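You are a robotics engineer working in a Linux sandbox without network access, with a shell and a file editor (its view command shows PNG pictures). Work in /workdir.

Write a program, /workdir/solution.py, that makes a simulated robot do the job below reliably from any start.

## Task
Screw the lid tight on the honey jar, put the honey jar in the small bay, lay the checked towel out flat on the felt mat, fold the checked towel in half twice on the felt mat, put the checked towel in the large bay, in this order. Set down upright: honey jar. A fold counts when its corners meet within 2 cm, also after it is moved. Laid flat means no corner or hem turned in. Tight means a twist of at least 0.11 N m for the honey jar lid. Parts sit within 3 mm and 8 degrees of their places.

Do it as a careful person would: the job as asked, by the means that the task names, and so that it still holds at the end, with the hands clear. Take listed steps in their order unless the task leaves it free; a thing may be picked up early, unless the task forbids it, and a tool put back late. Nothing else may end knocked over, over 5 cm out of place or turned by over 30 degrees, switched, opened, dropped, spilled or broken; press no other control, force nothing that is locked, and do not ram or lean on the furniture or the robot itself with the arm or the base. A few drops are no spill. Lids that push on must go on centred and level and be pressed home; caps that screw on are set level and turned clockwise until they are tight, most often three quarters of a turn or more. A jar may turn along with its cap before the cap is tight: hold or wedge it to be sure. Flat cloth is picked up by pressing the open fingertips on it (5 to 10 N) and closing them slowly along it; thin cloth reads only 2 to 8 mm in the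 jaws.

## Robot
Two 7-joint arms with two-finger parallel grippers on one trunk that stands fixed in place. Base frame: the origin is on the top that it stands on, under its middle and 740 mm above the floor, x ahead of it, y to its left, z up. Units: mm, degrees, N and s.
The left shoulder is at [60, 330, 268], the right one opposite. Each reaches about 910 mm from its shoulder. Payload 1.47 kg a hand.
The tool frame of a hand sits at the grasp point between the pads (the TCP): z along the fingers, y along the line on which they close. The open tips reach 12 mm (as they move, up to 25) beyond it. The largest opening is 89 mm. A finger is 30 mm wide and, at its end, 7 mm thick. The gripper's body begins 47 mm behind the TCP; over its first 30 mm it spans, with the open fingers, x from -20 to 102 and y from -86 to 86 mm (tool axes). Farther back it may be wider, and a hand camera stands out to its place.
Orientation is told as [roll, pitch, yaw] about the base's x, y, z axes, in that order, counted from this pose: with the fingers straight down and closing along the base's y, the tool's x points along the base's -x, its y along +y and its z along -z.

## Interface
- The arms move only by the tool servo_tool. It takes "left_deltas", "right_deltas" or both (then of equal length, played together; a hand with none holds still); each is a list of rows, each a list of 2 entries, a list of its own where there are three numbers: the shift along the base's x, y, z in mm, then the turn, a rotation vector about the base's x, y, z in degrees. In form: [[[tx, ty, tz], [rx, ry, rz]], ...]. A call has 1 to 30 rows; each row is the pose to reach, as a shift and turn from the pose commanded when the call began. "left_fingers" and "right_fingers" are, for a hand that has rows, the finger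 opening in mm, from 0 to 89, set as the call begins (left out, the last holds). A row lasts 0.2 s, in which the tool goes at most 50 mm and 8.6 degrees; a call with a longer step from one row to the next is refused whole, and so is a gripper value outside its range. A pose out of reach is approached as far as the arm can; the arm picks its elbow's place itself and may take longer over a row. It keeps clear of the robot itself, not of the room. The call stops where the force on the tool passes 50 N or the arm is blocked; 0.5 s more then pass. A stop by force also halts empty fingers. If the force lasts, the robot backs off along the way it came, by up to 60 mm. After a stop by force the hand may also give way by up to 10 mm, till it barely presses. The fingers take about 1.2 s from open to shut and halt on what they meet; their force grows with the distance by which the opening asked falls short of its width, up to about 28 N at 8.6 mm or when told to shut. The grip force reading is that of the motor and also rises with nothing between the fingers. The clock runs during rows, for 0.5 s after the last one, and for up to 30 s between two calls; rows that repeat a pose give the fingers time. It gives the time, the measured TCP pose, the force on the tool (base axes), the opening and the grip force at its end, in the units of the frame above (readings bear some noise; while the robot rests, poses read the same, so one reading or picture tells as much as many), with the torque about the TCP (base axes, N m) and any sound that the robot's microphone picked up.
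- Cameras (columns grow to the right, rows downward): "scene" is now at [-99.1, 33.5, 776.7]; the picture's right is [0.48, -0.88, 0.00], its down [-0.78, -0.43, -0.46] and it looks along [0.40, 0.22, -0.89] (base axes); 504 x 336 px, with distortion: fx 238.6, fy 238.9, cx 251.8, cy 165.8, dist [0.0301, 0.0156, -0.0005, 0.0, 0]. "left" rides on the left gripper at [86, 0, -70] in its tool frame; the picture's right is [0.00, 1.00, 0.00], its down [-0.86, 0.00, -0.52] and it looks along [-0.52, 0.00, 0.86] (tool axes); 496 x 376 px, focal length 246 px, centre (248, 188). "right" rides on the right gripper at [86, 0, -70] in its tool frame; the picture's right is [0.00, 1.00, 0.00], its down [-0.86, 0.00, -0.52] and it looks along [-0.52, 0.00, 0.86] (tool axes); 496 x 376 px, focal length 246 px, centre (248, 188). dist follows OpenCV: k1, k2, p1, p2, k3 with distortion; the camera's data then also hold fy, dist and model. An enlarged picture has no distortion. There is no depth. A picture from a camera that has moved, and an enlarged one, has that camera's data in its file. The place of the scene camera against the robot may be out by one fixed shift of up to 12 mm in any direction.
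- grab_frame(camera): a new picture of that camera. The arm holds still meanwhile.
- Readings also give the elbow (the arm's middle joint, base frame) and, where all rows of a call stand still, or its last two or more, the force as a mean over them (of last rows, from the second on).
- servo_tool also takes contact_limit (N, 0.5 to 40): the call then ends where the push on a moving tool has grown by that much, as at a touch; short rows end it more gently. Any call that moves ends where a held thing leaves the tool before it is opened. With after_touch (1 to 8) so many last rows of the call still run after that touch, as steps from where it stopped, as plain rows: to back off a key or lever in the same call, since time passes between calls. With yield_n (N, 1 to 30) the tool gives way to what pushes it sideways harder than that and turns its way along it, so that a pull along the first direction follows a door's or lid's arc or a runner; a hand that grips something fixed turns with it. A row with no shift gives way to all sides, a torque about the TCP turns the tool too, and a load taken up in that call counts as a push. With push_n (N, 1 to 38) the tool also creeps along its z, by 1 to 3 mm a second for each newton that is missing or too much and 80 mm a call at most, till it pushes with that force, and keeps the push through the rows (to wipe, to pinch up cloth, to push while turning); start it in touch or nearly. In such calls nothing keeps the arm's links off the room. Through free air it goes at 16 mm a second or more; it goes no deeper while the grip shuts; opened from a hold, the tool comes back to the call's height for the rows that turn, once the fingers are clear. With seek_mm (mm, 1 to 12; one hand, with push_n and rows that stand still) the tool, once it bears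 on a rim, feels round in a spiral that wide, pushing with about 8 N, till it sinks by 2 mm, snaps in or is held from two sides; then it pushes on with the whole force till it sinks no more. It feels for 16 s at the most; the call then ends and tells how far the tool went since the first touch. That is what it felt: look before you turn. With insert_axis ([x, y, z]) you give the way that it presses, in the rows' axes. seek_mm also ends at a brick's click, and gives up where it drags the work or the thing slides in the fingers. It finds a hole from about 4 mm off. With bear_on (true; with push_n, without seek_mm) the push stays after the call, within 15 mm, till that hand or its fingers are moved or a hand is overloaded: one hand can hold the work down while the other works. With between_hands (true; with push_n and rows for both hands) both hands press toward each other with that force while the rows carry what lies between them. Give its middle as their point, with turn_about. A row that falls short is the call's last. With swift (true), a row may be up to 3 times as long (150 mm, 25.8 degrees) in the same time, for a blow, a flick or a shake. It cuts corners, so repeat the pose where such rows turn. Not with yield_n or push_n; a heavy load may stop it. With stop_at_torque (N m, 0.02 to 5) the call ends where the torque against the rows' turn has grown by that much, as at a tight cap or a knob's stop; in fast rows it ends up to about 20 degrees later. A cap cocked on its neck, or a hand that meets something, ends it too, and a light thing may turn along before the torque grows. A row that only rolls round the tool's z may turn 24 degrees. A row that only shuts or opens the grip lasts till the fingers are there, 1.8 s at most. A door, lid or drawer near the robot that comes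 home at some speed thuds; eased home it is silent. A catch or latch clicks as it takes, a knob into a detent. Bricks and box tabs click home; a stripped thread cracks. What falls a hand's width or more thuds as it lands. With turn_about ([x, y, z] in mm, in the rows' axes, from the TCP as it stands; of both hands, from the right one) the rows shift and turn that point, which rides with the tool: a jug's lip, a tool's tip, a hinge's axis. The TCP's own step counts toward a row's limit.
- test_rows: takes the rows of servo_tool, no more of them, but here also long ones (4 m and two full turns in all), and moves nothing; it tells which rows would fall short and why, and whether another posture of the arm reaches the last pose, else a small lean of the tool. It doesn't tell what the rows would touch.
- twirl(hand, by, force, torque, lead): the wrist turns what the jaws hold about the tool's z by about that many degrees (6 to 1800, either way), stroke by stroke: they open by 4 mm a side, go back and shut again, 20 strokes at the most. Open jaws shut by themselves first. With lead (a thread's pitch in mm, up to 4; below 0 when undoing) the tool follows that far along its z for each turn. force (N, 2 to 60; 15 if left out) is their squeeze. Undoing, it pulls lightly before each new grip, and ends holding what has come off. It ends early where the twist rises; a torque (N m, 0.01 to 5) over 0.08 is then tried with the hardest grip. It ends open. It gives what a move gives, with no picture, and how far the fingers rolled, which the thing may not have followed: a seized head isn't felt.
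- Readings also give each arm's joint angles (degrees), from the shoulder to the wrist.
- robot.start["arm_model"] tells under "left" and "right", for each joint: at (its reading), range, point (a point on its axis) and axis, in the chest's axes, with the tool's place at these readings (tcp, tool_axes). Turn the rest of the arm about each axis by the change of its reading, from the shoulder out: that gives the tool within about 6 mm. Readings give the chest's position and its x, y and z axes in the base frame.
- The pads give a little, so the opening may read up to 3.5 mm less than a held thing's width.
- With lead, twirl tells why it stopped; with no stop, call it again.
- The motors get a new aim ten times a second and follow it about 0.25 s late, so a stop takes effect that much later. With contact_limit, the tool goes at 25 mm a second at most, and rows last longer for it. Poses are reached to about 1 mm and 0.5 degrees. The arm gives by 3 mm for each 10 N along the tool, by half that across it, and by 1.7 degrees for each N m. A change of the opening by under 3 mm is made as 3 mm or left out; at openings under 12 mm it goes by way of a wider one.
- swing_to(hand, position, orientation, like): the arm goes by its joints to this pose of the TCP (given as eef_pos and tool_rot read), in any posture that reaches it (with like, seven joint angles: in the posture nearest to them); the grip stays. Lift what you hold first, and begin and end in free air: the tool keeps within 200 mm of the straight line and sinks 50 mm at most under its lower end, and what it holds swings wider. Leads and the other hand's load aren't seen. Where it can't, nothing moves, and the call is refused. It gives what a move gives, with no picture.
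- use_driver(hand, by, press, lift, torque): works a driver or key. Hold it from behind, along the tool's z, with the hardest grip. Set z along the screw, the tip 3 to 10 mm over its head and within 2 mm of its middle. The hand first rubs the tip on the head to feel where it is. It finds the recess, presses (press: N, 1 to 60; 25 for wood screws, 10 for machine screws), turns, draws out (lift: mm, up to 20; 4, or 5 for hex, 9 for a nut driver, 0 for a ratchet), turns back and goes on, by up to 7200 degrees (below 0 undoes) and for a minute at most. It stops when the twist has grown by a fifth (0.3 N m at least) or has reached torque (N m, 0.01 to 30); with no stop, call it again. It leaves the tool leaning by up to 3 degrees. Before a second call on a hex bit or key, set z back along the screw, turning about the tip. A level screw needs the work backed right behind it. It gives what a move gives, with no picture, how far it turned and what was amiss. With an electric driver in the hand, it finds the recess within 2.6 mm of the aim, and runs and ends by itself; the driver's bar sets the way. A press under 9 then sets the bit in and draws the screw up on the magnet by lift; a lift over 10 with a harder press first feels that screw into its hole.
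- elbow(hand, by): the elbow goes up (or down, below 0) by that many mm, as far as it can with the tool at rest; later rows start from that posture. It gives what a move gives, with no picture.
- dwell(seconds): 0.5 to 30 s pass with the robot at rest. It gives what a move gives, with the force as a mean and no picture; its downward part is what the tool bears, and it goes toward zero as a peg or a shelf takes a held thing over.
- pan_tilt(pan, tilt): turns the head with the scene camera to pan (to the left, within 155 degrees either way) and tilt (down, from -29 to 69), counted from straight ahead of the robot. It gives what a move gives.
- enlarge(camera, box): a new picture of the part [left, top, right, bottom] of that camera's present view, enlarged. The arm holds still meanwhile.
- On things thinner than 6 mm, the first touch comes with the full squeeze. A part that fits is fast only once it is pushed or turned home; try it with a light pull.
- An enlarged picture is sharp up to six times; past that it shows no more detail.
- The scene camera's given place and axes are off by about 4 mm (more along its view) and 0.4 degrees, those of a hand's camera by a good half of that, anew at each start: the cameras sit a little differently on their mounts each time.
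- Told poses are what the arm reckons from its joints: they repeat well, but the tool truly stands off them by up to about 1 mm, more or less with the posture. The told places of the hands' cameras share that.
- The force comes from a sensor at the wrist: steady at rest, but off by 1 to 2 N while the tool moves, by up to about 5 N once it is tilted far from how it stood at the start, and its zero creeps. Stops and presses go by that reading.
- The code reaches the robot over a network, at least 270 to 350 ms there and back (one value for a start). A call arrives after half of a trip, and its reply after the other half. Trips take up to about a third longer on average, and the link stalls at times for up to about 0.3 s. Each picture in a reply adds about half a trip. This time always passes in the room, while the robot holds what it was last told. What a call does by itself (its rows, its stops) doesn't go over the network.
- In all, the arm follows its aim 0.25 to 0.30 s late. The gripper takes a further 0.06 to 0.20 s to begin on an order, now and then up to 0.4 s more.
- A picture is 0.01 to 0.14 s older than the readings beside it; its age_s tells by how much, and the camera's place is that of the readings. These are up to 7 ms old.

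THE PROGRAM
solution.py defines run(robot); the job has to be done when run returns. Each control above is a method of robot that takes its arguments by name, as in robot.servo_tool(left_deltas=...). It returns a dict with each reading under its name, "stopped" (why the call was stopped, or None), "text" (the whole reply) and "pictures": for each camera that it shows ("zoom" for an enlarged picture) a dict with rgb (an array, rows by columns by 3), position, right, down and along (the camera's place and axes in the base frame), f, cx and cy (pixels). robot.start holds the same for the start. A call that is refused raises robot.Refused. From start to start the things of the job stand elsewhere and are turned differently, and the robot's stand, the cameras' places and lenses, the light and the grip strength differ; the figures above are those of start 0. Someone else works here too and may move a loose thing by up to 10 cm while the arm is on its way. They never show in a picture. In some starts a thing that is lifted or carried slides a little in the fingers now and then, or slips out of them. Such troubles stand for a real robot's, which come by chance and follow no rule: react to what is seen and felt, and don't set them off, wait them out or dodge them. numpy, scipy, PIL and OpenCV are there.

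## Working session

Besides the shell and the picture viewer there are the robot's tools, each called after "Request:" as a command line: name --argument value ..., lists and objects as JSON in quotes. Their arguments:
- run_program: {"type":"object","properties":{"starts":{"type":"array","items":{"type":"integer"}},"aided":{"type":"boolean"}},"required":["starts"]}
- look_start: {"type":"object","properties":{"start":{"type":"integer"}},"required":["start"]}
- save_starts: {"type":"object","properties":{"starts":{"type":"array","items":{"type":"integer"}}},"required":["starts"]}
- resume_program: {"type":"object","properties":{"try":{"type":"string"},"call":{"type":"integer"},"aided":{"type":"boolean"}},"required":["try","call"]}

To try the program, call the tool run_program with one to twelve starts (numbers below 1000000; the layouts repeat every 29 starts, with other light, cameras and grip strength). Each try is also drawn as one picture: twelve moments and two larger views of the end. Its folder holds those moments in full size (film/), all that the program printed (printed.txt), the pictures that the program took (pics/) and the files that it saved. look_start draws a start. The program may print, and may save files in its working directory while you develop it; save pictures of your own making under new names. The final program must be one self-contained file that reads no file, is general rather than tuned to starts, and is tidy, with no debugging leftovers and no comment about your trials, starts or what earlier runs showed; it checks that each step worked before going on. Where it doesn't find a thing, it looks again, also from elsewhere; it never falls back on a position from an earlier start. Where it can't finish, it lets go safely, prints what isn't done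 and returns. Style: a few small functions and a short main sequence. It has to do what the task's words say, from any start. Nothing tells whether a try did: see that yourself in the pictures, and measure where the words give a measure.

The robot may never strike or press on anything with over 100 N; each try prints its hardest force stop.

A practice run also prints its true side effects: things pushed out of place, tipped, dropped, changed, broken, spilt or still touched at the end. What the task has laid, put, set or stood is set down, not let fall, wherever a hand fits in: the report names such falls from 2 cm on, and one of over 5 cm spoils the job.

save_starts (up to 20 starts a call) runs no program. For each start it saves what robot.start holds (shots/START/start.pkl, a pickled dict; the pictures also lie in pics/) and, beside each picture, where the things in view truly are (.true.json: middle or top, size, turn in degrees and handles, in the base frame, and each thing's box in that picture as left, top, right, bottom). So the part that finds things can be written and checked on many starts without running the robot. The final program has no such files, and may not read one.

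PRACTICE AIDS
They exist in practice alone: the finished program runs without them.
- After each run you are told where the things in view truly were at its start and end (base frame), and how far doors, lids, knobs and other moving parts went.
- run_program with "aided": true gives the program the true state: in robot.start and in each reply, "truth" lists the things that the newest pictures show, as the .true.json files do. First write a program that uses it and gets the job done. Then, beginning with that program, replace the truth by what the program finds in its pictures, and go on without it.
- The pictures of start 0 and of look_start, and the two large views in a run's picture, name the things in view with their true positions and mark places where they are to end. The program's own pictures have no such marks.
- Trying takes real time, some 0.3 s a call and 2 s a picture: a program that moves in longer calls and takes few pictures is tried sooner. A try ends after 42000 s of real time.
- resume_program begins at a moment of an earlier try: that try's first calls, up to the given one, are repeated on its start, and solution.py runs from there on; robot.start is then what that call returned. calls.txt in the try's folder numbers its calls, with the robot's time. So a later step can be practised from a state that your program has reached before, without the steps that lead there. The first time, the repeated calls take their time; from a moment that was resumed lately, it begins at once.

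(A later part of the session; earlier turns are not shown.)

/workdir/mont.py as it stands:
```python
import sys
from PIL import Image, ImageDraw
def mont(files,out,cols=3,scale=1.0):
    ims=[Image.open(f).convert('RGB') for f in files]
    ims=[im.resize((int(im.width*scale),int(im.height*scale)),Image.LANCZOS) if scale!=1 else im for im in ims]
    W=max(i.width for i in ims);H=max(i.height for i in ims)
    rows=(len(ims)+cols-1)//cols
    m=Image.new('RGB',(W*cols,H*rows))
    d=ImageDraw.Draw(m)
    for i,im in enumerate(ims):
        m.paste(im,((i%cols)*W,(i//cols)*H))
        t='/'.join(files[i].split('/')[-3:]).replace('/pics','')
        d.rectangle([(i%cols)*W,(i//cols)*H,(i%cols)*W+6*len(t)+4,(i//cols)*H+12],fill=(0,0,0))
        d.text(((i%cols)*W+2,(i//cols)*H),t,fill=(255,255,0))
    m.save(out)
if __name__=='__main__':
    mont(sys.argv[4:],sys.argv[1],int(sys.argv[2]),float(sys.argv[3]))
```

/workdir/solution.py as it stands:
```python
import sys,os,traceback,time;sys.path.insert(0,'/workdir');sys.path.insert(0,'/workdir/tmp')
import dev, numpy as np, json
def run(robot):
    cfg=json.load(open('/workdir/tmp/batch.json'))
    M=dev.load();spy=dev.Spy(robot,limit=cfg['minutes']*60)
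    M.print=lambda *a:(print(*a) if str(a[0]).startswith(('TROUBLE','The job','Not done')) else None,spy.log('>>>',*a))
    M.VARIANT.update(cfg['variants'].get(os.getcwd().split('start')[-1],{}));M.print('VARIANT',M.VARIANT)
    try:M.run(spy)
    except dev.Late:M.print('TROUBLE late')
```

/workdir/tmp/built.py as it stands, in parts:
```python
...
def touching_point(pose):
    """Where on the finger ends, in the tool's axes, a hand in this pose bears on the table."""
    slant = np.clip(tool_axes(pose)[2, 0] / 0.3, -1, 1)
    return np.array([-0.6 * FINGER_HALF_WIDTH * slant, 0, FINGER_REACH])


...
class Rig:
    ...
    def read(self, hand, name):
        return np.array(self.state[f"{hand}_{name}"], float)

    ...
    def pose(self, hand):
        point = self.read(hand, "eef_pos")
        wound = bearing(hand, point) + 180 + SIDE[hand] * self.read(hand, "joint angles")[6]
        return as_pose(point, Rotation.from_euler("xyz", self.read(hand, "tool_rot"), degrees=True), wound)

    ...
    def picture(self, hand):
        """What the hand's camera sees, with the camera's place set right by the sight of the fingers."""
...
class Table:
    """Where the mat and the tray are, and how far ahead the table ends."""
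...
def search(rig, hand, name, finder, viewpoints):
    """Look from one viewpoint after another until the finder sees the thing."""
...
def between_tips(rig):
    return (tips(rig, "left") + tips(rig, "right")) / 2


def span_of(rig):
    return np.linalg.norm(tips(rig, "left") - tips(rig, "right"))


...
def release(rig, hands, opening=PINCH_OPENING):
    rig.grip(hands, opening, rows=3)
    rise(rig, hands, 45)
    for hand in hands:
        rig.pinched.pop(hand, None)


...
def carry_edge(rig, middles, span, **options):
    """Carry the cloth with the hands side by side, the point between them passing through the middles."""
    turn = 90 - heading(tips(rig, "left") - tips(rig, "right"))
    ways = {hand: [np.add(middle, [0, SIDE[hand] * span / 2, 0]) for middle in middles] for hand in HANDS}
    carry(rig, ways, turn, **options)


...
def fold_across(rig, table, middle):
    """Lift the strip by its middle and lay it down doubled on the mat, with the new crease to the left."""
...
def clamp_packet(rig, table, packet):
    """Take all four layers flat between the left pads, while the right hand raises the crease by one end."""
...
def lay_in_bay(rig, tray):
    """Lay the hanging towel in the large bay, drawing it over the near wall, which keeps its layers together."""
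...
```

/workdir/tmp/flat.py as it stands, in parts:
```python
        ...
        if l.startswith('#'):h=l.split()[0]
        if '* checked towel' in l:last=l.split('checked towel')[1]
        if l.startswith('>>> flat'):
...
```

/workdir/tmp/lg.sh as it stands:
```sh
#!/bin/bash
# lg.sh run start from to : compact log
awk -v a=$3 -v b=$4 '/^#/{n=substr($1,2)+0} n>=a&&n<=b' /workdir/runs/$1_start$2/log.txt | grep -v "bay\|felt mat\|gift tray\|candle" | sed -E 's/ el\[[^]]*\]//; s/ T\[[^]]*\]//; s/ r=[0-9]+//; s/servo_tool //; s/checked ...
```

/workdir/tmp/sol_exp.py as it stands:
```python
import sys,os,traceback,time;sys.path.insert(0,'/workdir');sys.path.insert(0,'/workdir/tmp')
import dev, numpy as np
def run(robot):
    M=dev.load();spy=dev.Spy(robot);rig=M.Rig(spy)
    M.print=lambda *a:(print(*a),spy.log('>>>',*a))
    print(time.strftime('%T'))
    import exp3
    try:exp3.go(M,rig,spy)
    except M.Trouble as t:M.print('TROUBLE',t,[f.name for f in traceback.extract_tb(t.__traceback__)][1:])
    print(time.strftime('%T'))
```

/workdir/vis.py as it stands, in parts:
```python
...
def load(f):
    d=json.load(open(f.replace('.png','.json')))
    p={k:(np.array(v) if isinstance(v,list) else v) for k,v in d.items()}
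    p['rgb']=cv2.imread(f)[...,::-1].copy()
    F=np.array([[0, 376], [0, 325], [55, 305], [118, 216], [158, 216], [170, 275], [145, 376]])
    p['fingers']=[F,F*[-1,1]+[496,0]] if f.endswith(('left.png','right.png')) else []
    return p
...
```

View /workdir/tmp/a.png

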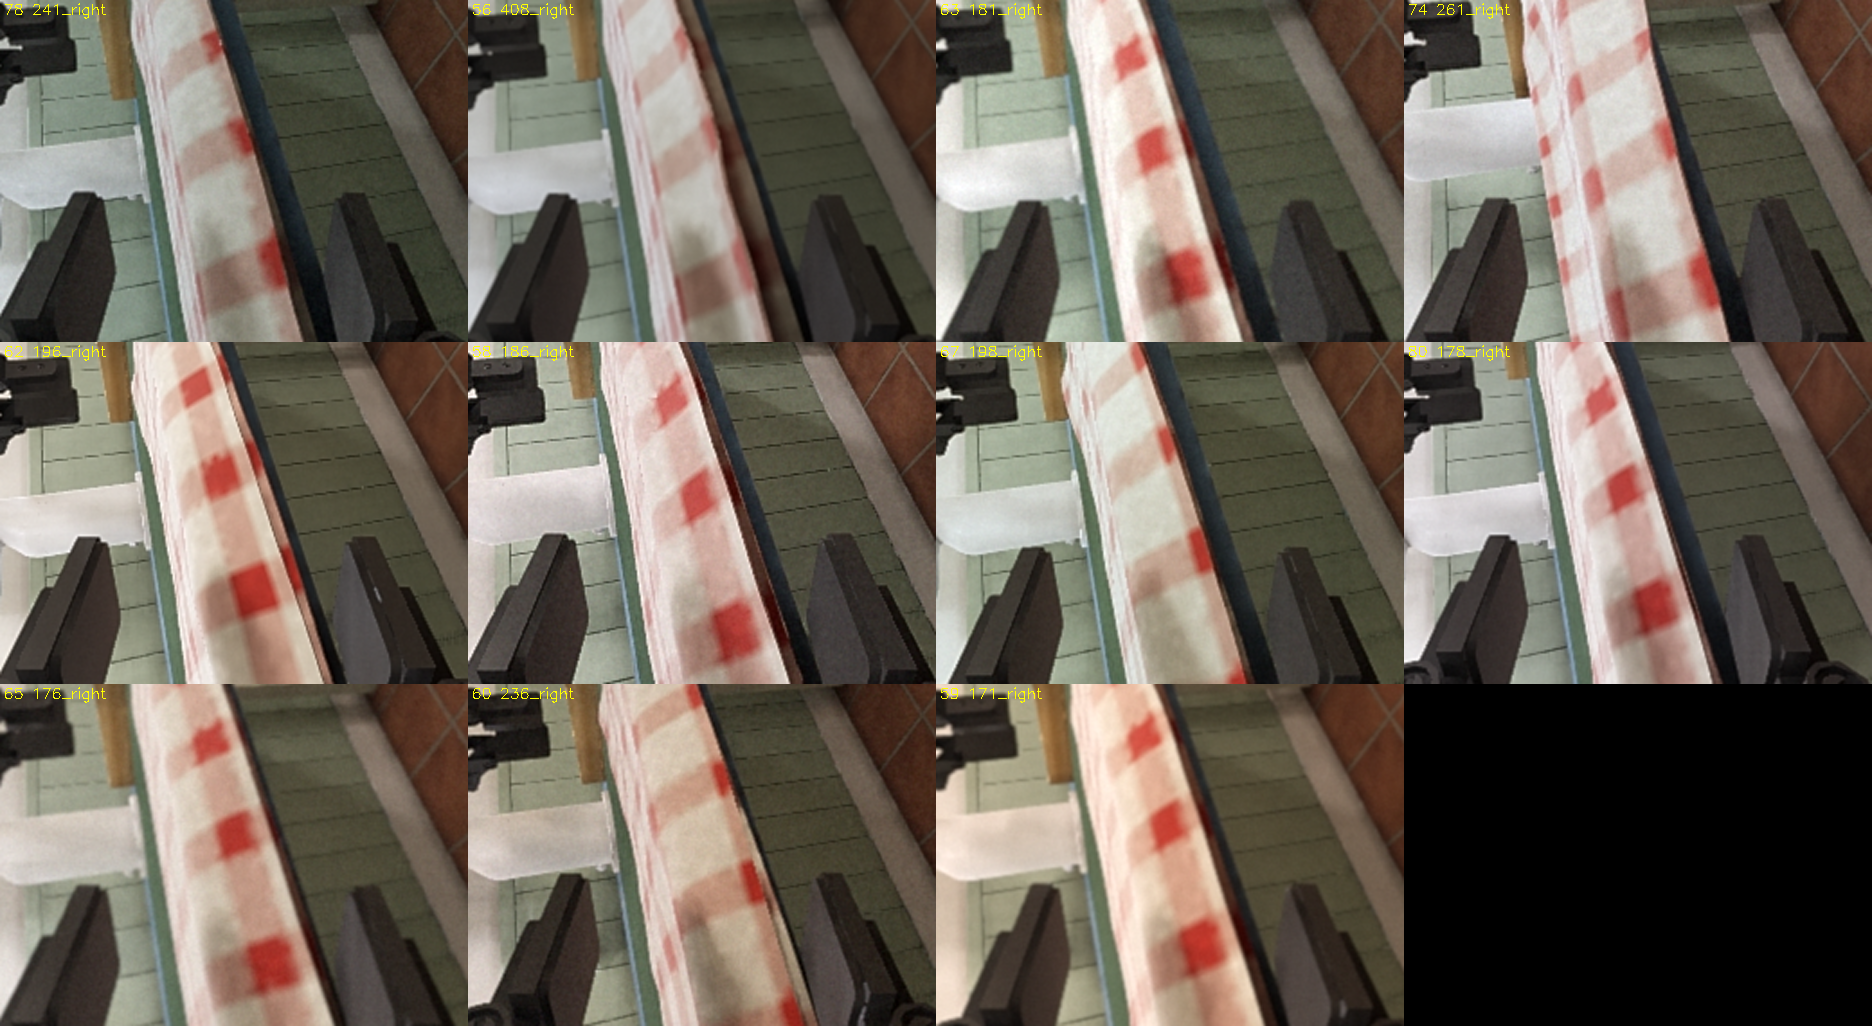

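View /workdir/tmp/b.png

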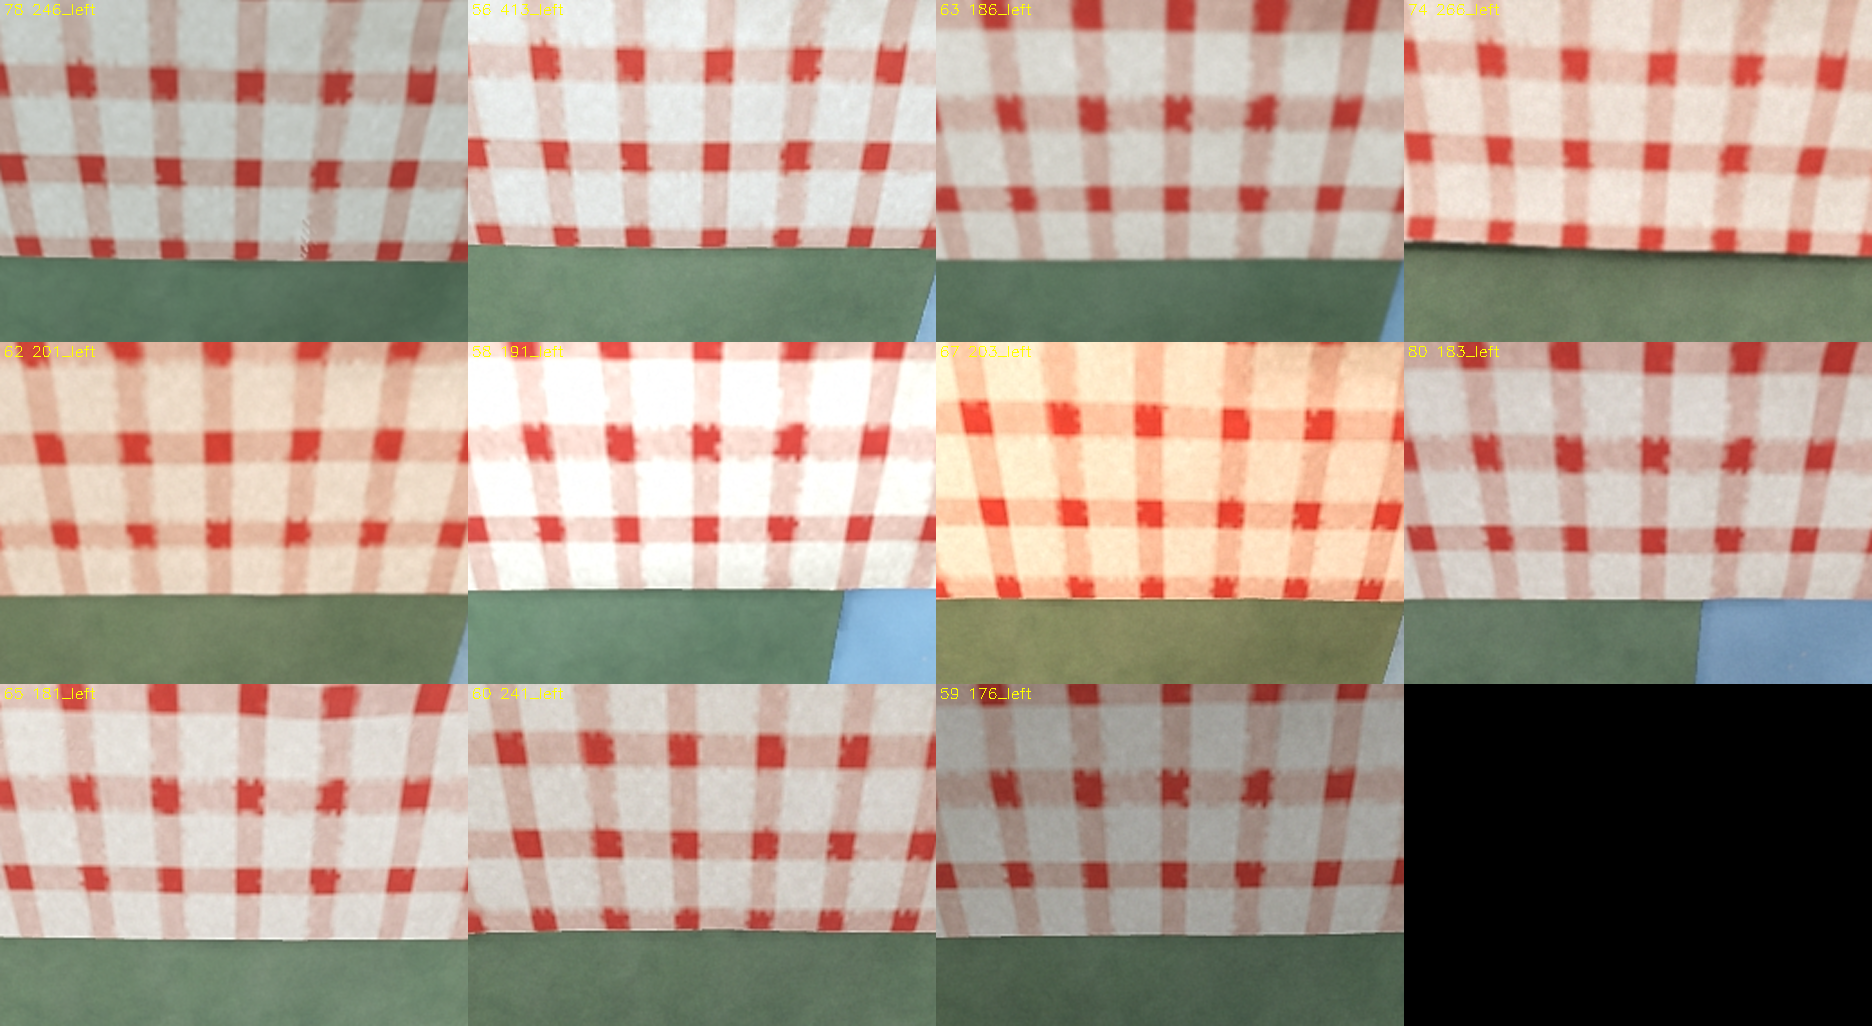

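```bash
cd /workdir && for s in 59 63 65 58 80; do grep -B8 "release<fold_lengthwise" runs/071_start$s/log.txt | grep "^#" | head -3 | cut -c1-70; done; bash tmp/lg.sh 071 61 60 93 | cut -c1-420; cat runs/071_start59/calls.txt | sed -n 160,168p
```

```text
#164 t=343.8 r=1088 servo_tool carry<carry_edge 
#165 t=346.6 r=1109 servo_tool carry<carry_edge 
#166 t=348.7 r=1125 servo_tool release<fold_lengthwise left_fingers=24
#174 t=362.1 r=1130 servo_tool carry<carry_edge 
#175 t=364.8 r=1154 servo_tool carry<carry_edge 
#176 t=366.9 r=1174 servo_tool release<fold_lengthwise left_fingers=24
#169 t=331.1 r=1008 servo_tool carry<carry_edge 
#170 t=333.1 r=1022 servo_tool carry<carry_edge 
#171 t=335.0 r=1033 servo_tool release<fold_lengthwise left_fingers=24
#179 t=374.0 r=1358 servo_tool carry<carry_edge 
#180 t=376.6 r=1373 servo_tool carry<carry_edge 
#181 t=378.5 r=1382 servo_tool release<fold_lengthwise left_fingers=24
#171 t=353.1 r=1115 servo_tool carry<carry_edge 
#172 t=355.9 r=1140 servo_tool carry<carry_edge 
#173 t=358.0 r=1156 servo_tool release<fold_lengthwise left_fingers=24

#60 t=131.4 swing_to travel<look   l [ 349.7 -159.3 140.1] [ 0 0 121] F[0.1 0.3 0.1] w=88.8/0.0 j7=0 
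#61 t=131.4 grab_frame look<locate camera=left 
#62 t=133.7 grasp<stow_jar left=72  l [ 350.9 -158.7 100.7] [ 0 0 121] F[ 0.3 0.3 -0.1] w=71.5/0.0 j7=0 
#63 t=136.9 lower<grasp contact_limit=6  l [ 350.6 -158.9 48.7] [ 0 0 121] F[0.2 0.4 0.1] w=71.5/0.0 j7=0 
#64 t=139.2 grasp<stow_jar left=0  l [ 350.5 -159.3 48.5] [ 0 0 121] F[ 0.3 -0.3 -0.2] w=51.2/27.3 j7=0  * honey jar [350,-160,31] yaw=169 tilt=0  * honey jar lid [350,-160,58] yaw=7 tilt=0 
#65 t=140.8 stow_jar<keep_trying   l [ 351. -158.9 144.1] [ 0 0 121] F[ 0.8 0.5 -0.4] w=32.3/1.5 j7=0  ! stopped in row 4 (left hand): the held thing left the tool  * honey jar [350,-157,31] yaw=173 tilt=0  * honey jar lid [350,-157,58] yaw=11 tilt=0 >>> stow_jar: stopped in row 4 (left hand): the held thing left the tool 
#66 t=142.9 open_up<let_go left=70  l [ 350.9 -159. 143.9] [ 0 0 121] F[ 0.6 0.6 -0.2] w=70.4/0.0 j7=1 
#67 t=144.5 open_up<let_go right=70  r [ 339.8 -580.1 249.8] [ 0 0 138] F[ 0.1 -0.1 0.1] w=70.1/0.1 j7=0 
#68 t=148.1 swing_to travel<look   l [444.4 584. 400.4] [ 0 0 180] F[0.3 0.3 0.1] w=70.4/0.0 j7=-33 
#69 t=150.4 travel<look left=89  l [444.1 584.3 400.3] [ 0 0 180] F[0.2 0.5 0.1] w=88.8/0.1 j7=-33 
#70 t=150.4 grab_frame look<search camera=left 
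#71 t=154.6 swing_to travel<look   l [ 350.5 -158.3 140. ] [ 0 0 121] F[ 0.6 0.3 -0.1] w=88.8/0.0 j7=0 
#72 t=154.6 grab_frame look<locate camera=left 
#73 t=157.9 grasp<stow_jar left=72  l [ 350.1 -156.2 100.4] [ 0 0 121] F[ 0.7 0.4 -0.3] w=72.0/0.0 j7=0 
#74 t=160.9 lower<grasp contact_limit=6  l [ 350.1 -156.7 48.9] [ 0 0 121] F[0. 0.3 0. ] w=72.0/0.0 j7=0 
#75 t=163.3 grasp<stow_jar left=0  l [ 350.3 -156.6 49.1] [ 0 0 121] F[ 0.2 0.1 -0.2] w=50.9/27.6 j7=0  * honey jar [350,-157,31] yaw=172 tilt=0  * honey jar lid [350,-157,58] yaw=10 tilt=0 
#76 t=165.0 stow_jar<keep_trying   l [ 350.7 -156.3 144.1] [ 0 0 121] F[ 0.7 -0.1 0.1] w=38.1/1.1 j7=0  ! stopped in row 4 (left hand): the held thing left the tool  * honey jar [301,-192,26] yaw=132 tilt=90  * honey jar lid [281,-210,26] yaw=-48 tilt=90 >>> stow_jar: stopped in row 4 (left hand): the held thing left the tool 
#77 t=167.1 open_up<let_go left=70  l [ 350.7 -156.4 144. ] [ 0 0 121] F[0.6 0.1 0.2] w=70.1/0.0 j7=0  * honey jar [303,-194,25] yaw=132 tilt=90  * honey jar lid [283,-212,25] yaw=-48 tilt=90 
#78 t=168.3 open_up<let_go right=70  r [ 339.8 -580.2 249.8] [ 0 0 138] F[ 0. -0.1 0.2] w=70.1/0.1 j7=0 
#79 t=171.9 swing_to travel<look   l [445.2 583.7 399.9] [ 0 0 180] F[ 0.6 0. -0.2] w=70.1/0.1 j7=-33 
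#80 t=174.2 travel<look left=89  l [443.6 584.4 399.8] [ 0 0 -180] F[0.7 0.1 0.1] w=88.8/0.0 j7=-32 
#81 t=174.2 grab_frame look<search camera=left 
#82 t=177.6 swing_to travel<look   l [ 349.8 -158.7 140.3] [ 0 0 121] F[ 0.5 0.4 -0.4] w=88.8/0.1 j7=0 
#83 t=177.6 grab_frame look<locate camera=left 
#84 t=180.6 swing_to travel<look   l [ 420. -230.6 329.7] [ 10 4 -170] F[0.5 0.2 0.2] w=88.8/0.2 j7=65 
#85 t=180.6 grab_frame look<search camera=left 
#86 t=183.4 travel<look left=89  l [ 399.5 -359.8 330.1] [ 19 26 154] F[0.7 0.2 0.4] w=88.8/0.1 j7=34 
#87 t=183.4 grab_frame look<search camera=left 
#88 t=186.3 swing_to travel<look   l [330. -79.4 330.4] [ 0 0 -140] F[0.7 0. 0.1] w=88.8/0.0 j7=96 
#89 t=186.3 grab_frame look<search camera=left 
#90 t=189.1 travel<look left=89  l [430.3 -0.6 328.9] [ 0 0 180] F[0.8 0. 0.1] w=88.8/0.0 j7=41 
#91 t=189.1 grab_frame look<search camera=left >>> stow_jar: the jar was not found 
#92 t=191.2 open_up<let_go left=70  l [430. -0.7 328.9] [ 0 0 180] F[0.7 0.2 0.3] w=70.1/0.0 j7=41 
#93 t=192.3 open_up<let_go right=70  r [ 339.8 -580.1 249.8] [ 0 0 138] F[ 0. -0.1 0.1] w=70.1/0.1 j7=0 
160 336.5 s servo_tool
161 337.5 s servo_tool
162 339.7 s servo_tool
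163 341.0 s servo_tool
164 343.8 s servo_tool
165 346.6 s servo_tool
166 348.7 s servo_tool
167 350.1 s servo_tool
168 354.3 s servo_tool
```

```bash
cd /workdir && python3 - <<'E'
import glob,re
n=0;tot=set()
for f in sorted(glob.glob('runs/*/log.txt')):
    L=open(f).read().split('\n');h=''
    if any('stow_jar' in l for l in L):tot.add(f)
    for i,l in enumerate(L):
        if l.startswith('#'):h=l
        if 'held thing left' in l and l.lstrip().startswith('!') and re.search('jar|lid|set_down|make_room',h):
            print(f.split('/')[1],h[:70],l.strip()[:40],' '.join(x.strip()[:60] for x in L[i-1:i+3] if x.strip().startswith(('*','l ','r ')))[:200])
print(len(tot))
E
sed -n '/^#75 /,/^#77 /p' runs/071_start61/log.txt | cut -c1-220; tail -5 runs/071_start61/printed.txt; ls runs/071_start61
```

```text
015_start1 #60 t=115.3 r=415 servo_tool stow_jar<run  ! stopped in row 4 (left hand): the held * honey jar [412, -205, 25] yaw=-90 tilt=90 * honey jar lid [439, -205, 25] yaw=-90 tilt=90
017_start1 #32 t=66.3 r=246 servo_tool close_jar<run  ! stopped in row 7 (right hand): the hel r [ 349.7 -208.9  147.7] [ 0  0 70] F[-0.1 -0.1 -0.3] T[0.02 * honey jar [385, -214, 31] yaw=-4 tilt=0 * honey jar lid [385, -214, 58] yaw=-83 tilt=0
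019_start23 #76 t=149.9 r=501 servo_tool stow_jar<keep_trying  ! stopped in row 4 (left hand): the held l [ 350.3 -135.4  164.9] [  0   0 122] F[ 0.4 -0.1 -0.1] T[0 * honey jar [289, -138, 26] yaw=-85 tilt=90 * honey jar lid [262, -141, 26] yaw=-84 tilt=90
058_start14 #19 t=40.3 r=116 servo_tool make_room<put_lid_on  ! stopped in row 2 (right hand): the hel r [ 387.2 -230.4   73.7] [   0    0 -156] F[-0.4  0.8  0.4]  * honey jar [381, -233, 31] yaw=84 tilt=0
059_start24 #90 t=168.7 r=537 servo_tool stow_jar<keep_trying  ! stopped in row 4 (left hand): the held l [ 350.1 -167.3  143.6] [  0   0 120] F[ 0.  -0.5 -0.1] T[0 * honey jar [426, -169, 26] yaw=122 tilt=90 * honey jar lid [449, -154, 26] yaw=-58 tilt=90
071_start60 #60 t=105.7 r=117 servo_tool close_jar<keep_trying  ! stopped in row 5 (right hand): the hel r [ 338.8 -256.   105. ] [ 0  0 49] F[0.2 0.1 0.2] T[-0.02,  * honey jar [315, -341, 31] yaw=-122 tilt=0 * honey jar lid [315, -341, 58] yaw=-158 tilt=0
071_start60 #101 t=187.3 r=211 servo_tool stow_jar<keep_trying  ! stopped in row 4 (left hand): the held l [ 350.4 -213.7  144.2] [  0   0 118] F[-0.3 -0.1  0.2] T[0 * honey jar [351, -214, 31] yaw=-35 tilt=0 * honey jar lid [351, -214, 58] yaw=-84 tilt=0
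071_start61 #65 t=140.8 r=175 servo_tool stow_jar<keep_trying  ! stopped in row 4 (left hand): the held l [ 351.  -158.9  144.1] [  0   0 121] F[ 0.8  0.5 -0.4] T[- * honey jar [350, -157, 31] yaw=173 tilt=0 * honey jar lid [350, -157, 58] yaw=11 tilt=0
071_start61 #76 t=165.0 r=199 servo_tool stow_jar<keep_trying  ! stopped in row 4 (left hand): the held l [ 350.7 -156.3  144.1] [  0   0 121] F[ 0.7 -0.1  0.1] T[0 * honey jar [301, -192, 26] yaw=132 tilt=90 * honey jar lid [281, -210, 26] yaw=-48 tilt=90
72
#75 t=163.3 r=196 servo_tool grasp<stow_jar left_fingers=0
      l [ 350.3 -156.6   49.1] [  0   0 121] F[ 0.2  0.1 -0.2] T[0.0, -0.02, -0.01] w=50.9/27.6 el[164 162 491] j7=0
      * honey jar [350, -157, 31] yaw=172 tilt=0
      * honey jar lid [350, -157, 58] yaw=10 tilt=0
#76 t=165.0 r=199 servo_tool stow_jar<keep_trying 
      l [ 350.7 -156.3  144.1] [  0   0 121] F[ 0.7 -0.1  0.1] T[0.01, 0.1, -0.01] w=38.1/1.1 el[146 193 518] j7=0
      ! stopped in row 4 (left hand): the held thing left the tool; the commanded pose is now the measured one
      * honey jar [301, -192, 26] yaw=132 tilt=90
      * honey jar lid [281, -210, 26] yaw=-48 tilt=90
>>> stow_jar: stopped in row 4 (left hand): the held thing left the tool; the commanded pose is now the measured one
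#77 t=167.1 r=201 servo_tool open_up<let_go left_fingers=70
Not done: putting the jar in the small bay; folding the towel and putting it in the large bay
built.py
calls.txt
film
film.png
log.txt
my
pics
printed.txt
solution.py
```

```bash
cd /workdir && cat > tmp/exp3.py <<'E'
import numpy as np,json,os
MATS={'59':(265,110),'65':(265,110),'63':(315,160),'80':(315,260),'78':(315,110),'58':(265,210)}
def go(M,rig,spy):
    s=os.getcwd().split('start')[-1].split('_')[0];c=MATS[s]
    cfg=json.load(open('/workdir/tmp/exp.json'));M.VARIANT.update(cfg);M.print('VARIANT',M.VARIANT)
    box=lambda c,size:M.Box([np.array(c[:2])+np.array(size)/2*[a,b] for a in(1,-1) for b in(1,-1)])
    table=M.Table(box(c,M.MAT_SIZE),box(np.add(c,[10,425]),M.TRAY_SIZE))
    for h in M.HANDS:rig.pinched[h]=M.touching_point(rig.pose(h))
    span=M.span_of(rig);crease=table.brink+cfg.get('jut',M.JUT)-M.STRIP_DEPTH
    M.carry_edge(rig,[[crease+70,M.STRIP_MIDDLE,30],[crease,M.STRIP_MIDDLE,M.MAT_TOP+5]],span,step=25)
    def fold_lengthwise():
        middle=M.between_tips(rig)[:2];M.release(rig,M.HANDS,24);return middle
    middle=fold_lengthwise()
    if cfg.get('pics'):
        old=rig.move
        def move(ways,*a,**k):
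            if len(ways)==2:
                for i in range(len(ways['left'])):
                    rig.picture('right');r=old({h:ways[h][i:i+1] for h in ways},*a,**k)
                return r
            return old(ways,*a,**k)
        rig.move=move
    packet=M.fold_across(rig,table,middle)
    if cfg.get('stow'):
        M.clamp_packet(rig,table,packet);M.lay_in_bay(rig,table.tray)
E
cp tmp/sol_exp.py solution.py; echo '{"slack":45,"pics":1}' > tmp/exp.json
```

```text
(no output)
```

Request:
resume_program --try "071_start59" --call 164 --aided true

```text
start 59: the program ran to its end; ended at 428 s after 46 calls; force stops 1, the hardest at 59 N; side effects: none; picture: runs/072_start59/film.png
truly, at the start (base frame, mm): honey jar middle [455.0, -221.0, 31.0], turned 24.0 degrees; honey jar lid middle [311.0, -265.0, 6.0], turned -162.0 degrees; small bay top [427.0, 535.0, 6.0], turned 90.0 degrees; checked towel middle [233.0, 183.0, 25.0], its own corners [[122.0, 91.0, 6.0], [175.0, 202.0, 4.0], [320.0, 235.0, 4.0], [378.0, 124.0, 4.0]], 28% lying open; felt mat top [265.0, 110.0, 3.0], turned 90.0 degrees; gift tray middle [275.0, 535.0, 20.0], turned -90.0 degrees
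truly, at the end (base frame, mm): honey jar middle [429.0, 533.0, 37.0], turned 52.0 degrees; honey jar lid middle [429.0, 533.0, 64.0], turned -35.0 degrees; small bay top [427.0, 535.0, 6.0], turned 90.0 degrees; checked towel middle [407.0, 47.0, 11.0], its own corners [[491.0, 7.0, 11.0], [477.0, -59.0, 2.0], [454.0, -23.0, 4.0], [488.0, -2.0, 21.0]], 25% lying open; felt mat top [265.0, 110.0, 3.0], turned 90.0 degrees; large bay top [230.0, 535.0, 6.0], turned 90.0 degrees
03:37:49
VARIANT {'slack': 45, 'pics': 1}
hems 2.9
crease [400.8  15.5] 389.7782795182419
packet on the mat [404.9  40.1] [169.  237.9] 0.9304861661805655
03:43:35
```

Request:
resume_program --try "071_start63" --call 174 --aided true

```text
start 63: the program ran to its end; ended at 446 s after 46 calls; force stops 0; side effects: none; picture: runs/073_start63/film.png
truly, at the start (base frame, mm): honey jar middle [412.0, -234.0, 31.0], turned -64.0 degrees; honey jar lid middle [390.0, -146.0, 6.0], turned -106.0 degrees; small bay top [477.0, 585.0, 6.0], turned 90.0 degrees; checked towel middle [347.0, 233.0, 24.0], its own corners [[257.0, 125.0, 4.0], [292.0, 246.0, 4.0], [417.0, 311.0, 22.0], [489.0, 189.0, 4.0]], 27% lying open; felt mat top [315.0, 160.0, 3.0], turned 90.0 degrees; large bay top [280.0, 585.0, 6.0], turned 90.0 degrees
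truly, at the end (base frame, mm): honey jar middle [477.0, 584.0, 37.0], turned -26.0 degrees; honey jar lid middle [477.0, 584.0, 64.0], turned 30.0 degrees; small bay top [477.0, 585.0, 6.0], turned 90.0 degrees; checked towel middle [404.0, 94.0, 8.0], its own corners [[509.0, 23.0, 7.0], [485.0, -16.0, 8.0], [486.0, -17.0, 4.0], [488.0, -5.0, 4.0]], 28% lying open; felt mat top [315.0, 160.0, 3.0], turned 90.0 degrees; large bay top [280.0, 585.0, 6.0], turned 90.0 degrees
04:03:22
VARIANT {'slack': 45, 'pics': 1}
hems 2.8
crease [450.5  15.1] 436.52821286170035
packet on the mat [401.7  91. ] [198.8 248.2] 0.8866497393461078
04:13:18
```

```bash
cd /workdir; ls runs/072_start59/my runs/073_start63/my | grep png | tr '\n' ' '; for r in 072_start59 073_start63; do echo; echo == $r; grep -E "^#|checked towel" runs/$r/log.txt | awk '/^#/{h=$1" "$2" "$3" "$5;next}{print h,$0}' | sed 's/  */ /g; s/\* checked towel//' | cut -c1-150; done; python3 mont.py tmp/a.png 4 0.95 $(ls runs/073_start63/my/*right.png)
```

```text
007_right.png 012_left.png 019_right.png 021_right.png 023_right.png 026_zoom.png 027_right.png 029_right.png 031_right.png 034_zoom.png 037_right.png 046_left.png 007_right.png 012_left.png 019_right.png 021_right.png 023_right.png 026_zoom.png 027_right.png 029_right.png 031_right.png 034_zoom.png 037_right.png 046_left.png 
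== 072_start59
#1 t=346.9 r=15 carry<carry_edge  [[545, 244, -6], [540, -211, -11], [539, -212, -13], [537, 245, -15]] open=0.48 top=24
#2 t=349.0 r=24 release<fold_lengthwise  [[545, 244, -7], [540, -211, -12], [539, -212, -13], [537, 245, -15]] open=0.49 top=17
#3 t=350.4 r=29 rise<release  [[545, 244, -7], [540, -211, -12], [539, -212, -13], [537, 245, -15]] open=0.49 top=8
#8 t=362.9 r=49 clamp_hems<fold_across  [[545, 244, -7], [536, -199, -27], [534, -198, -30], [536, 244, -16]] open=0.49 top=13
#9 t=364.3 r=57 withdraw<travel  [[545, 244, -7], [536, -199, -27], [535, -198, -30], [536, 244, -16]] open=0.49 top=13
#10 t=367.4 r=75 travel<look  [[545, 244, -7], [536, -199, -27], [534, -198, -30], [536, 244, -16]] open=0.49 top=13
#16 t=381.2 r=164 nip<pinch  [[535, 238, 1], [541, -195, -10], [541, -194, -13], [535, 239, -2]] open=0.48 top=19
#17 t=382.4 r=173 rise<nip  [[535, 238, 1], [541, -195, -10], [541, -194, -13], [535, 239, -2]] open=0.48 top=28
#18 t=383.8 r=183 pinch_crease<fold_across  [[535, 238, 1], [541, -195, -10], [541, -194, -13], [535, 238, -2]] open=0.48 top=27
#19 t=383.8 r=186 carry_fold<fold_across  [[535, 238, 1], [540, -195, -10], [541, -194, -13], [535, 238, -2]] open=0.48 top=28
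#20 t=386.7 r=200 carry_fold<fold_across  [[538, 226, 0], [543, -173, -26], [526, -172, -32], [538, 226, -5]] open=0.44 top=71
#21 t=386.7 r=202 carry_fold<fold_across  [[538, 226, 0], [544, -173, -26], [526, -172, -32], [538, 226, -5]] open=0.44 top=71
#22 t=389.7 r=216 carry_fold<fold_across  [[566, 54, 49], [560, -30, 54], [546, 16, 45], [556, 55, 43]] open=0.11 top=253
#23 t=389.7 r=218 carry_fold<fold_across  [[561, 27, 49], [550, 9, 58], [550, 27, 47], [551, 29, 42]] open=0.08 top=253
#24 t=393.4 r=232 carry_fold<fold_across  [[500, -111, 43], [486, -149, 54], [485, -127, 44], [489, -111, 37]] open=0.08 top=248
#25 t=394.7 r=238 overview<fold_across  [[500, -131, 44], [485, -164, 51], [479, -141, 41], [489, -128, 37]] open=0.08 top=248
#26 t=394.7 r=240 overview<fold_across  [[498, -111, 43], [487, -162, 51], [482, -135, 42], [487, -108, 37]] open=0.09 top=248
#27 t=394.7 r=243 carry_fold<fold_across  [[500, -122, 43], [484, -157, 52], [481, -135, 42], [488, -119, 37]] open=0.08 top=248
#28 t=398.3 r=256 carry_fold<fold_across  [[479, -74, 4], [469, -139, 4], [451, -117, 4], [475, -79, 4]] open=0.16 top=152
#30 t=401.3 r=272 carry_fold<fold_across  [[473, -73, 4], [464, -141, 4], [450, -108, 4], [475, -79, 9]] open=0.24 top=73
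#31 t=401.3 r=274 carry_fold<fold_across  [[473, -73, 4], [464, -141, 4], [450, -108, 4], [475, -79, 9]] open=0.24 top=74
#32 t=403.9 r=288 carry_fold<fold_across  [[491, 7, 10], [477, -59, 2], [454, -23, 4], [488, -2, 20]] open=0.24 top=47
#33 t=405.3 r=297 overview<fold_across  [[491, 7, 10], [477, -59, 2], [454, -23, 4], [488, -2, 20]] open=0.25 top=47
#35 t=407.7 r=313 slip_off<fold_across  [[491, 6, 12], [477, -59, 2], [454, -23, 4], [488, -2, 21]] open=0.25 top=43
#36 t=409.4 r=323 slip_off<fold_across  [[491, 6, 13], [476, -59, 2], [454, -23, 4], [488, -1, 21]] open=0.25 top=31
#38 t=411.9 r=333 slip_off<fold_across  [[491, 7, 11], [477, -59, 2], [454, -23, 4], [488, -2, 21]] open=0.25 top=28

== 073_start63
#1 t=365.0 r=25 carry<carry_edge  [[593, 241, -7], [596, -213, -1], [592, -213, -9], [593, 242, -9]] open=0.48 top=24
#2 t=366.9 r=41 release<fold_lengthwise  [[593, 241, -7], [596, -213, -2], [592, -213, -10], [593, 242, -9]] open=0.5 top=20
#3 t=368.2 r=49 rise<release  [[593, 241, -7], [596, -213, -2], [592, -213, -10], [593, 243, -9]] open=0.5 top=7
#8 t=380.6 r=73 clamp_hems<fold_across  [[594, 239, -10], [597, -211, -2], [594, -212, -8], [593, 240, -12]] open=0.49 top=11
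#10 t=384.4 r=116 travel<look  [[594, 239, -10], [597, -211, -2], [594, -212, -9], [593, 240, -12]] open=0.49 top=11
#11 t=386.6 r=140 travel<look  [[594, 239, -10], [597, -211, -2], [594, -212, -8], [593, 240, -12]] open=0.49 top=11
#16 t=397.9 r=266 nip<pinch  [[580, 232, 3], [581, -207, 5], [580, -208, 1], [581, 234, 1]] open=0.48 top=21
#17 t=399.1 r=282 rise<nip  [[580, 232, 3], [580, -207, 5], [579, -207, 1], [581, 234, 1]] open=0.48 top=28
#18 t=400.5 r=299 pinch_crease<fold_across  [[580, 232, 3], [579, -205, 5], [579, -206, 1], [581, 234, 1]] open=0.48 top=27
#19 t=400.5 r=304 carry_fold<fold_across  [[580, 232, 3], [579, -205, 5], [579, -206, 1], [581, 234, 1]] open=0.48 top=28
#20 t=402.6 r=320 carry_fold<fold_across  [[583, 224, 3], [588, -192, 2], [587, -193, -2], [583, 226, 1]] open=0.45 top=69
#21 t=402.6 r=326 carry_fold<fold_across  [[583, 224, 3], [588, -192, 2], [587, -193, -2], [583, 226, 1]] open=0.45 top=70
#22 t=405.9 r=351 carry_fold<fold_across  [[628, 38, 67], [606, -13, 47], [611, -10, 44], [611, 42, 42]] open=0.09 top=258
#23 t=405.9 r=355 carry_fold<fold_across  [[633, 25, 69], [609, -14, 48], [612, -10, 44], [614, 39, 42]] open=0.08 top=258
#24 t=409.6 r=382 carry_fold<fold_across  [[513, -82, 63], [492, -116, 44], [495, -114, 40], [495, -73, 37]] open=0.08 top=253
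#25 t=411.0 r=393 overview<fold_across  [[513, -87, 64], [490, -127, 42], [493, -125, 39], [495, -77, 37]] open=0.08 top=253
#26 t=411.0 r=397 overview<fold_across  [[513, -78, 63], [490, -126, 42], [493, -124, 39], [493, -64, 37]] open=0.08 top=253
#27 t=411.0 r=402 carry_fold<fold_across  [[513, -83, 63], [491, -123, 43], [494, -121, 39], [494, -71, 37]] open=0.08 top=253
#28 t=414.9 r=425 carry_fold<fold_across  [[511, -12, 6], [486, -102, 4], [492, -77, 4], [491, -57, 4]] open=0.15 top=152
#30 t=418.1 r=453 carry_fold<fold_across  [[511, -13, 6], [485, -91, 5], [491, -79, 4], [491, -59, 4]] open=0.25 top=68
#32 t=420.9 r=484 carry_fold<fold_across  [[509, 23, 7], [485, -16, 8], [486, -17, 4], [488, -4, 4]] open=0.27 top=45
#35 t=425.5 r=537 slip_off<fold_across  [[509, 23, 7], [485, -16, 8], [486, -17, 4], [488, -5, 4]] open=0.27 top=39
#36 t=427.2 r=555 slip_off<fold_across  [[509, 23, 7], [485, -16, 8], [486, -17, 4], [488, -5, 4]] open=0.27 top=31
#38 t=429.7 r=576 slip_off<fold_across  [[509, 23, 7], [485, -16, 8], [486, -17, 4], [488, -5, 4]] open=0.27 top=26
#39 t=431.4 r=582 slip_off<fold_across  [[509, 23, 7], [485, -16, 8], [486, -17, 4], [488, -5, 4]] open=0.28 top=26
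```

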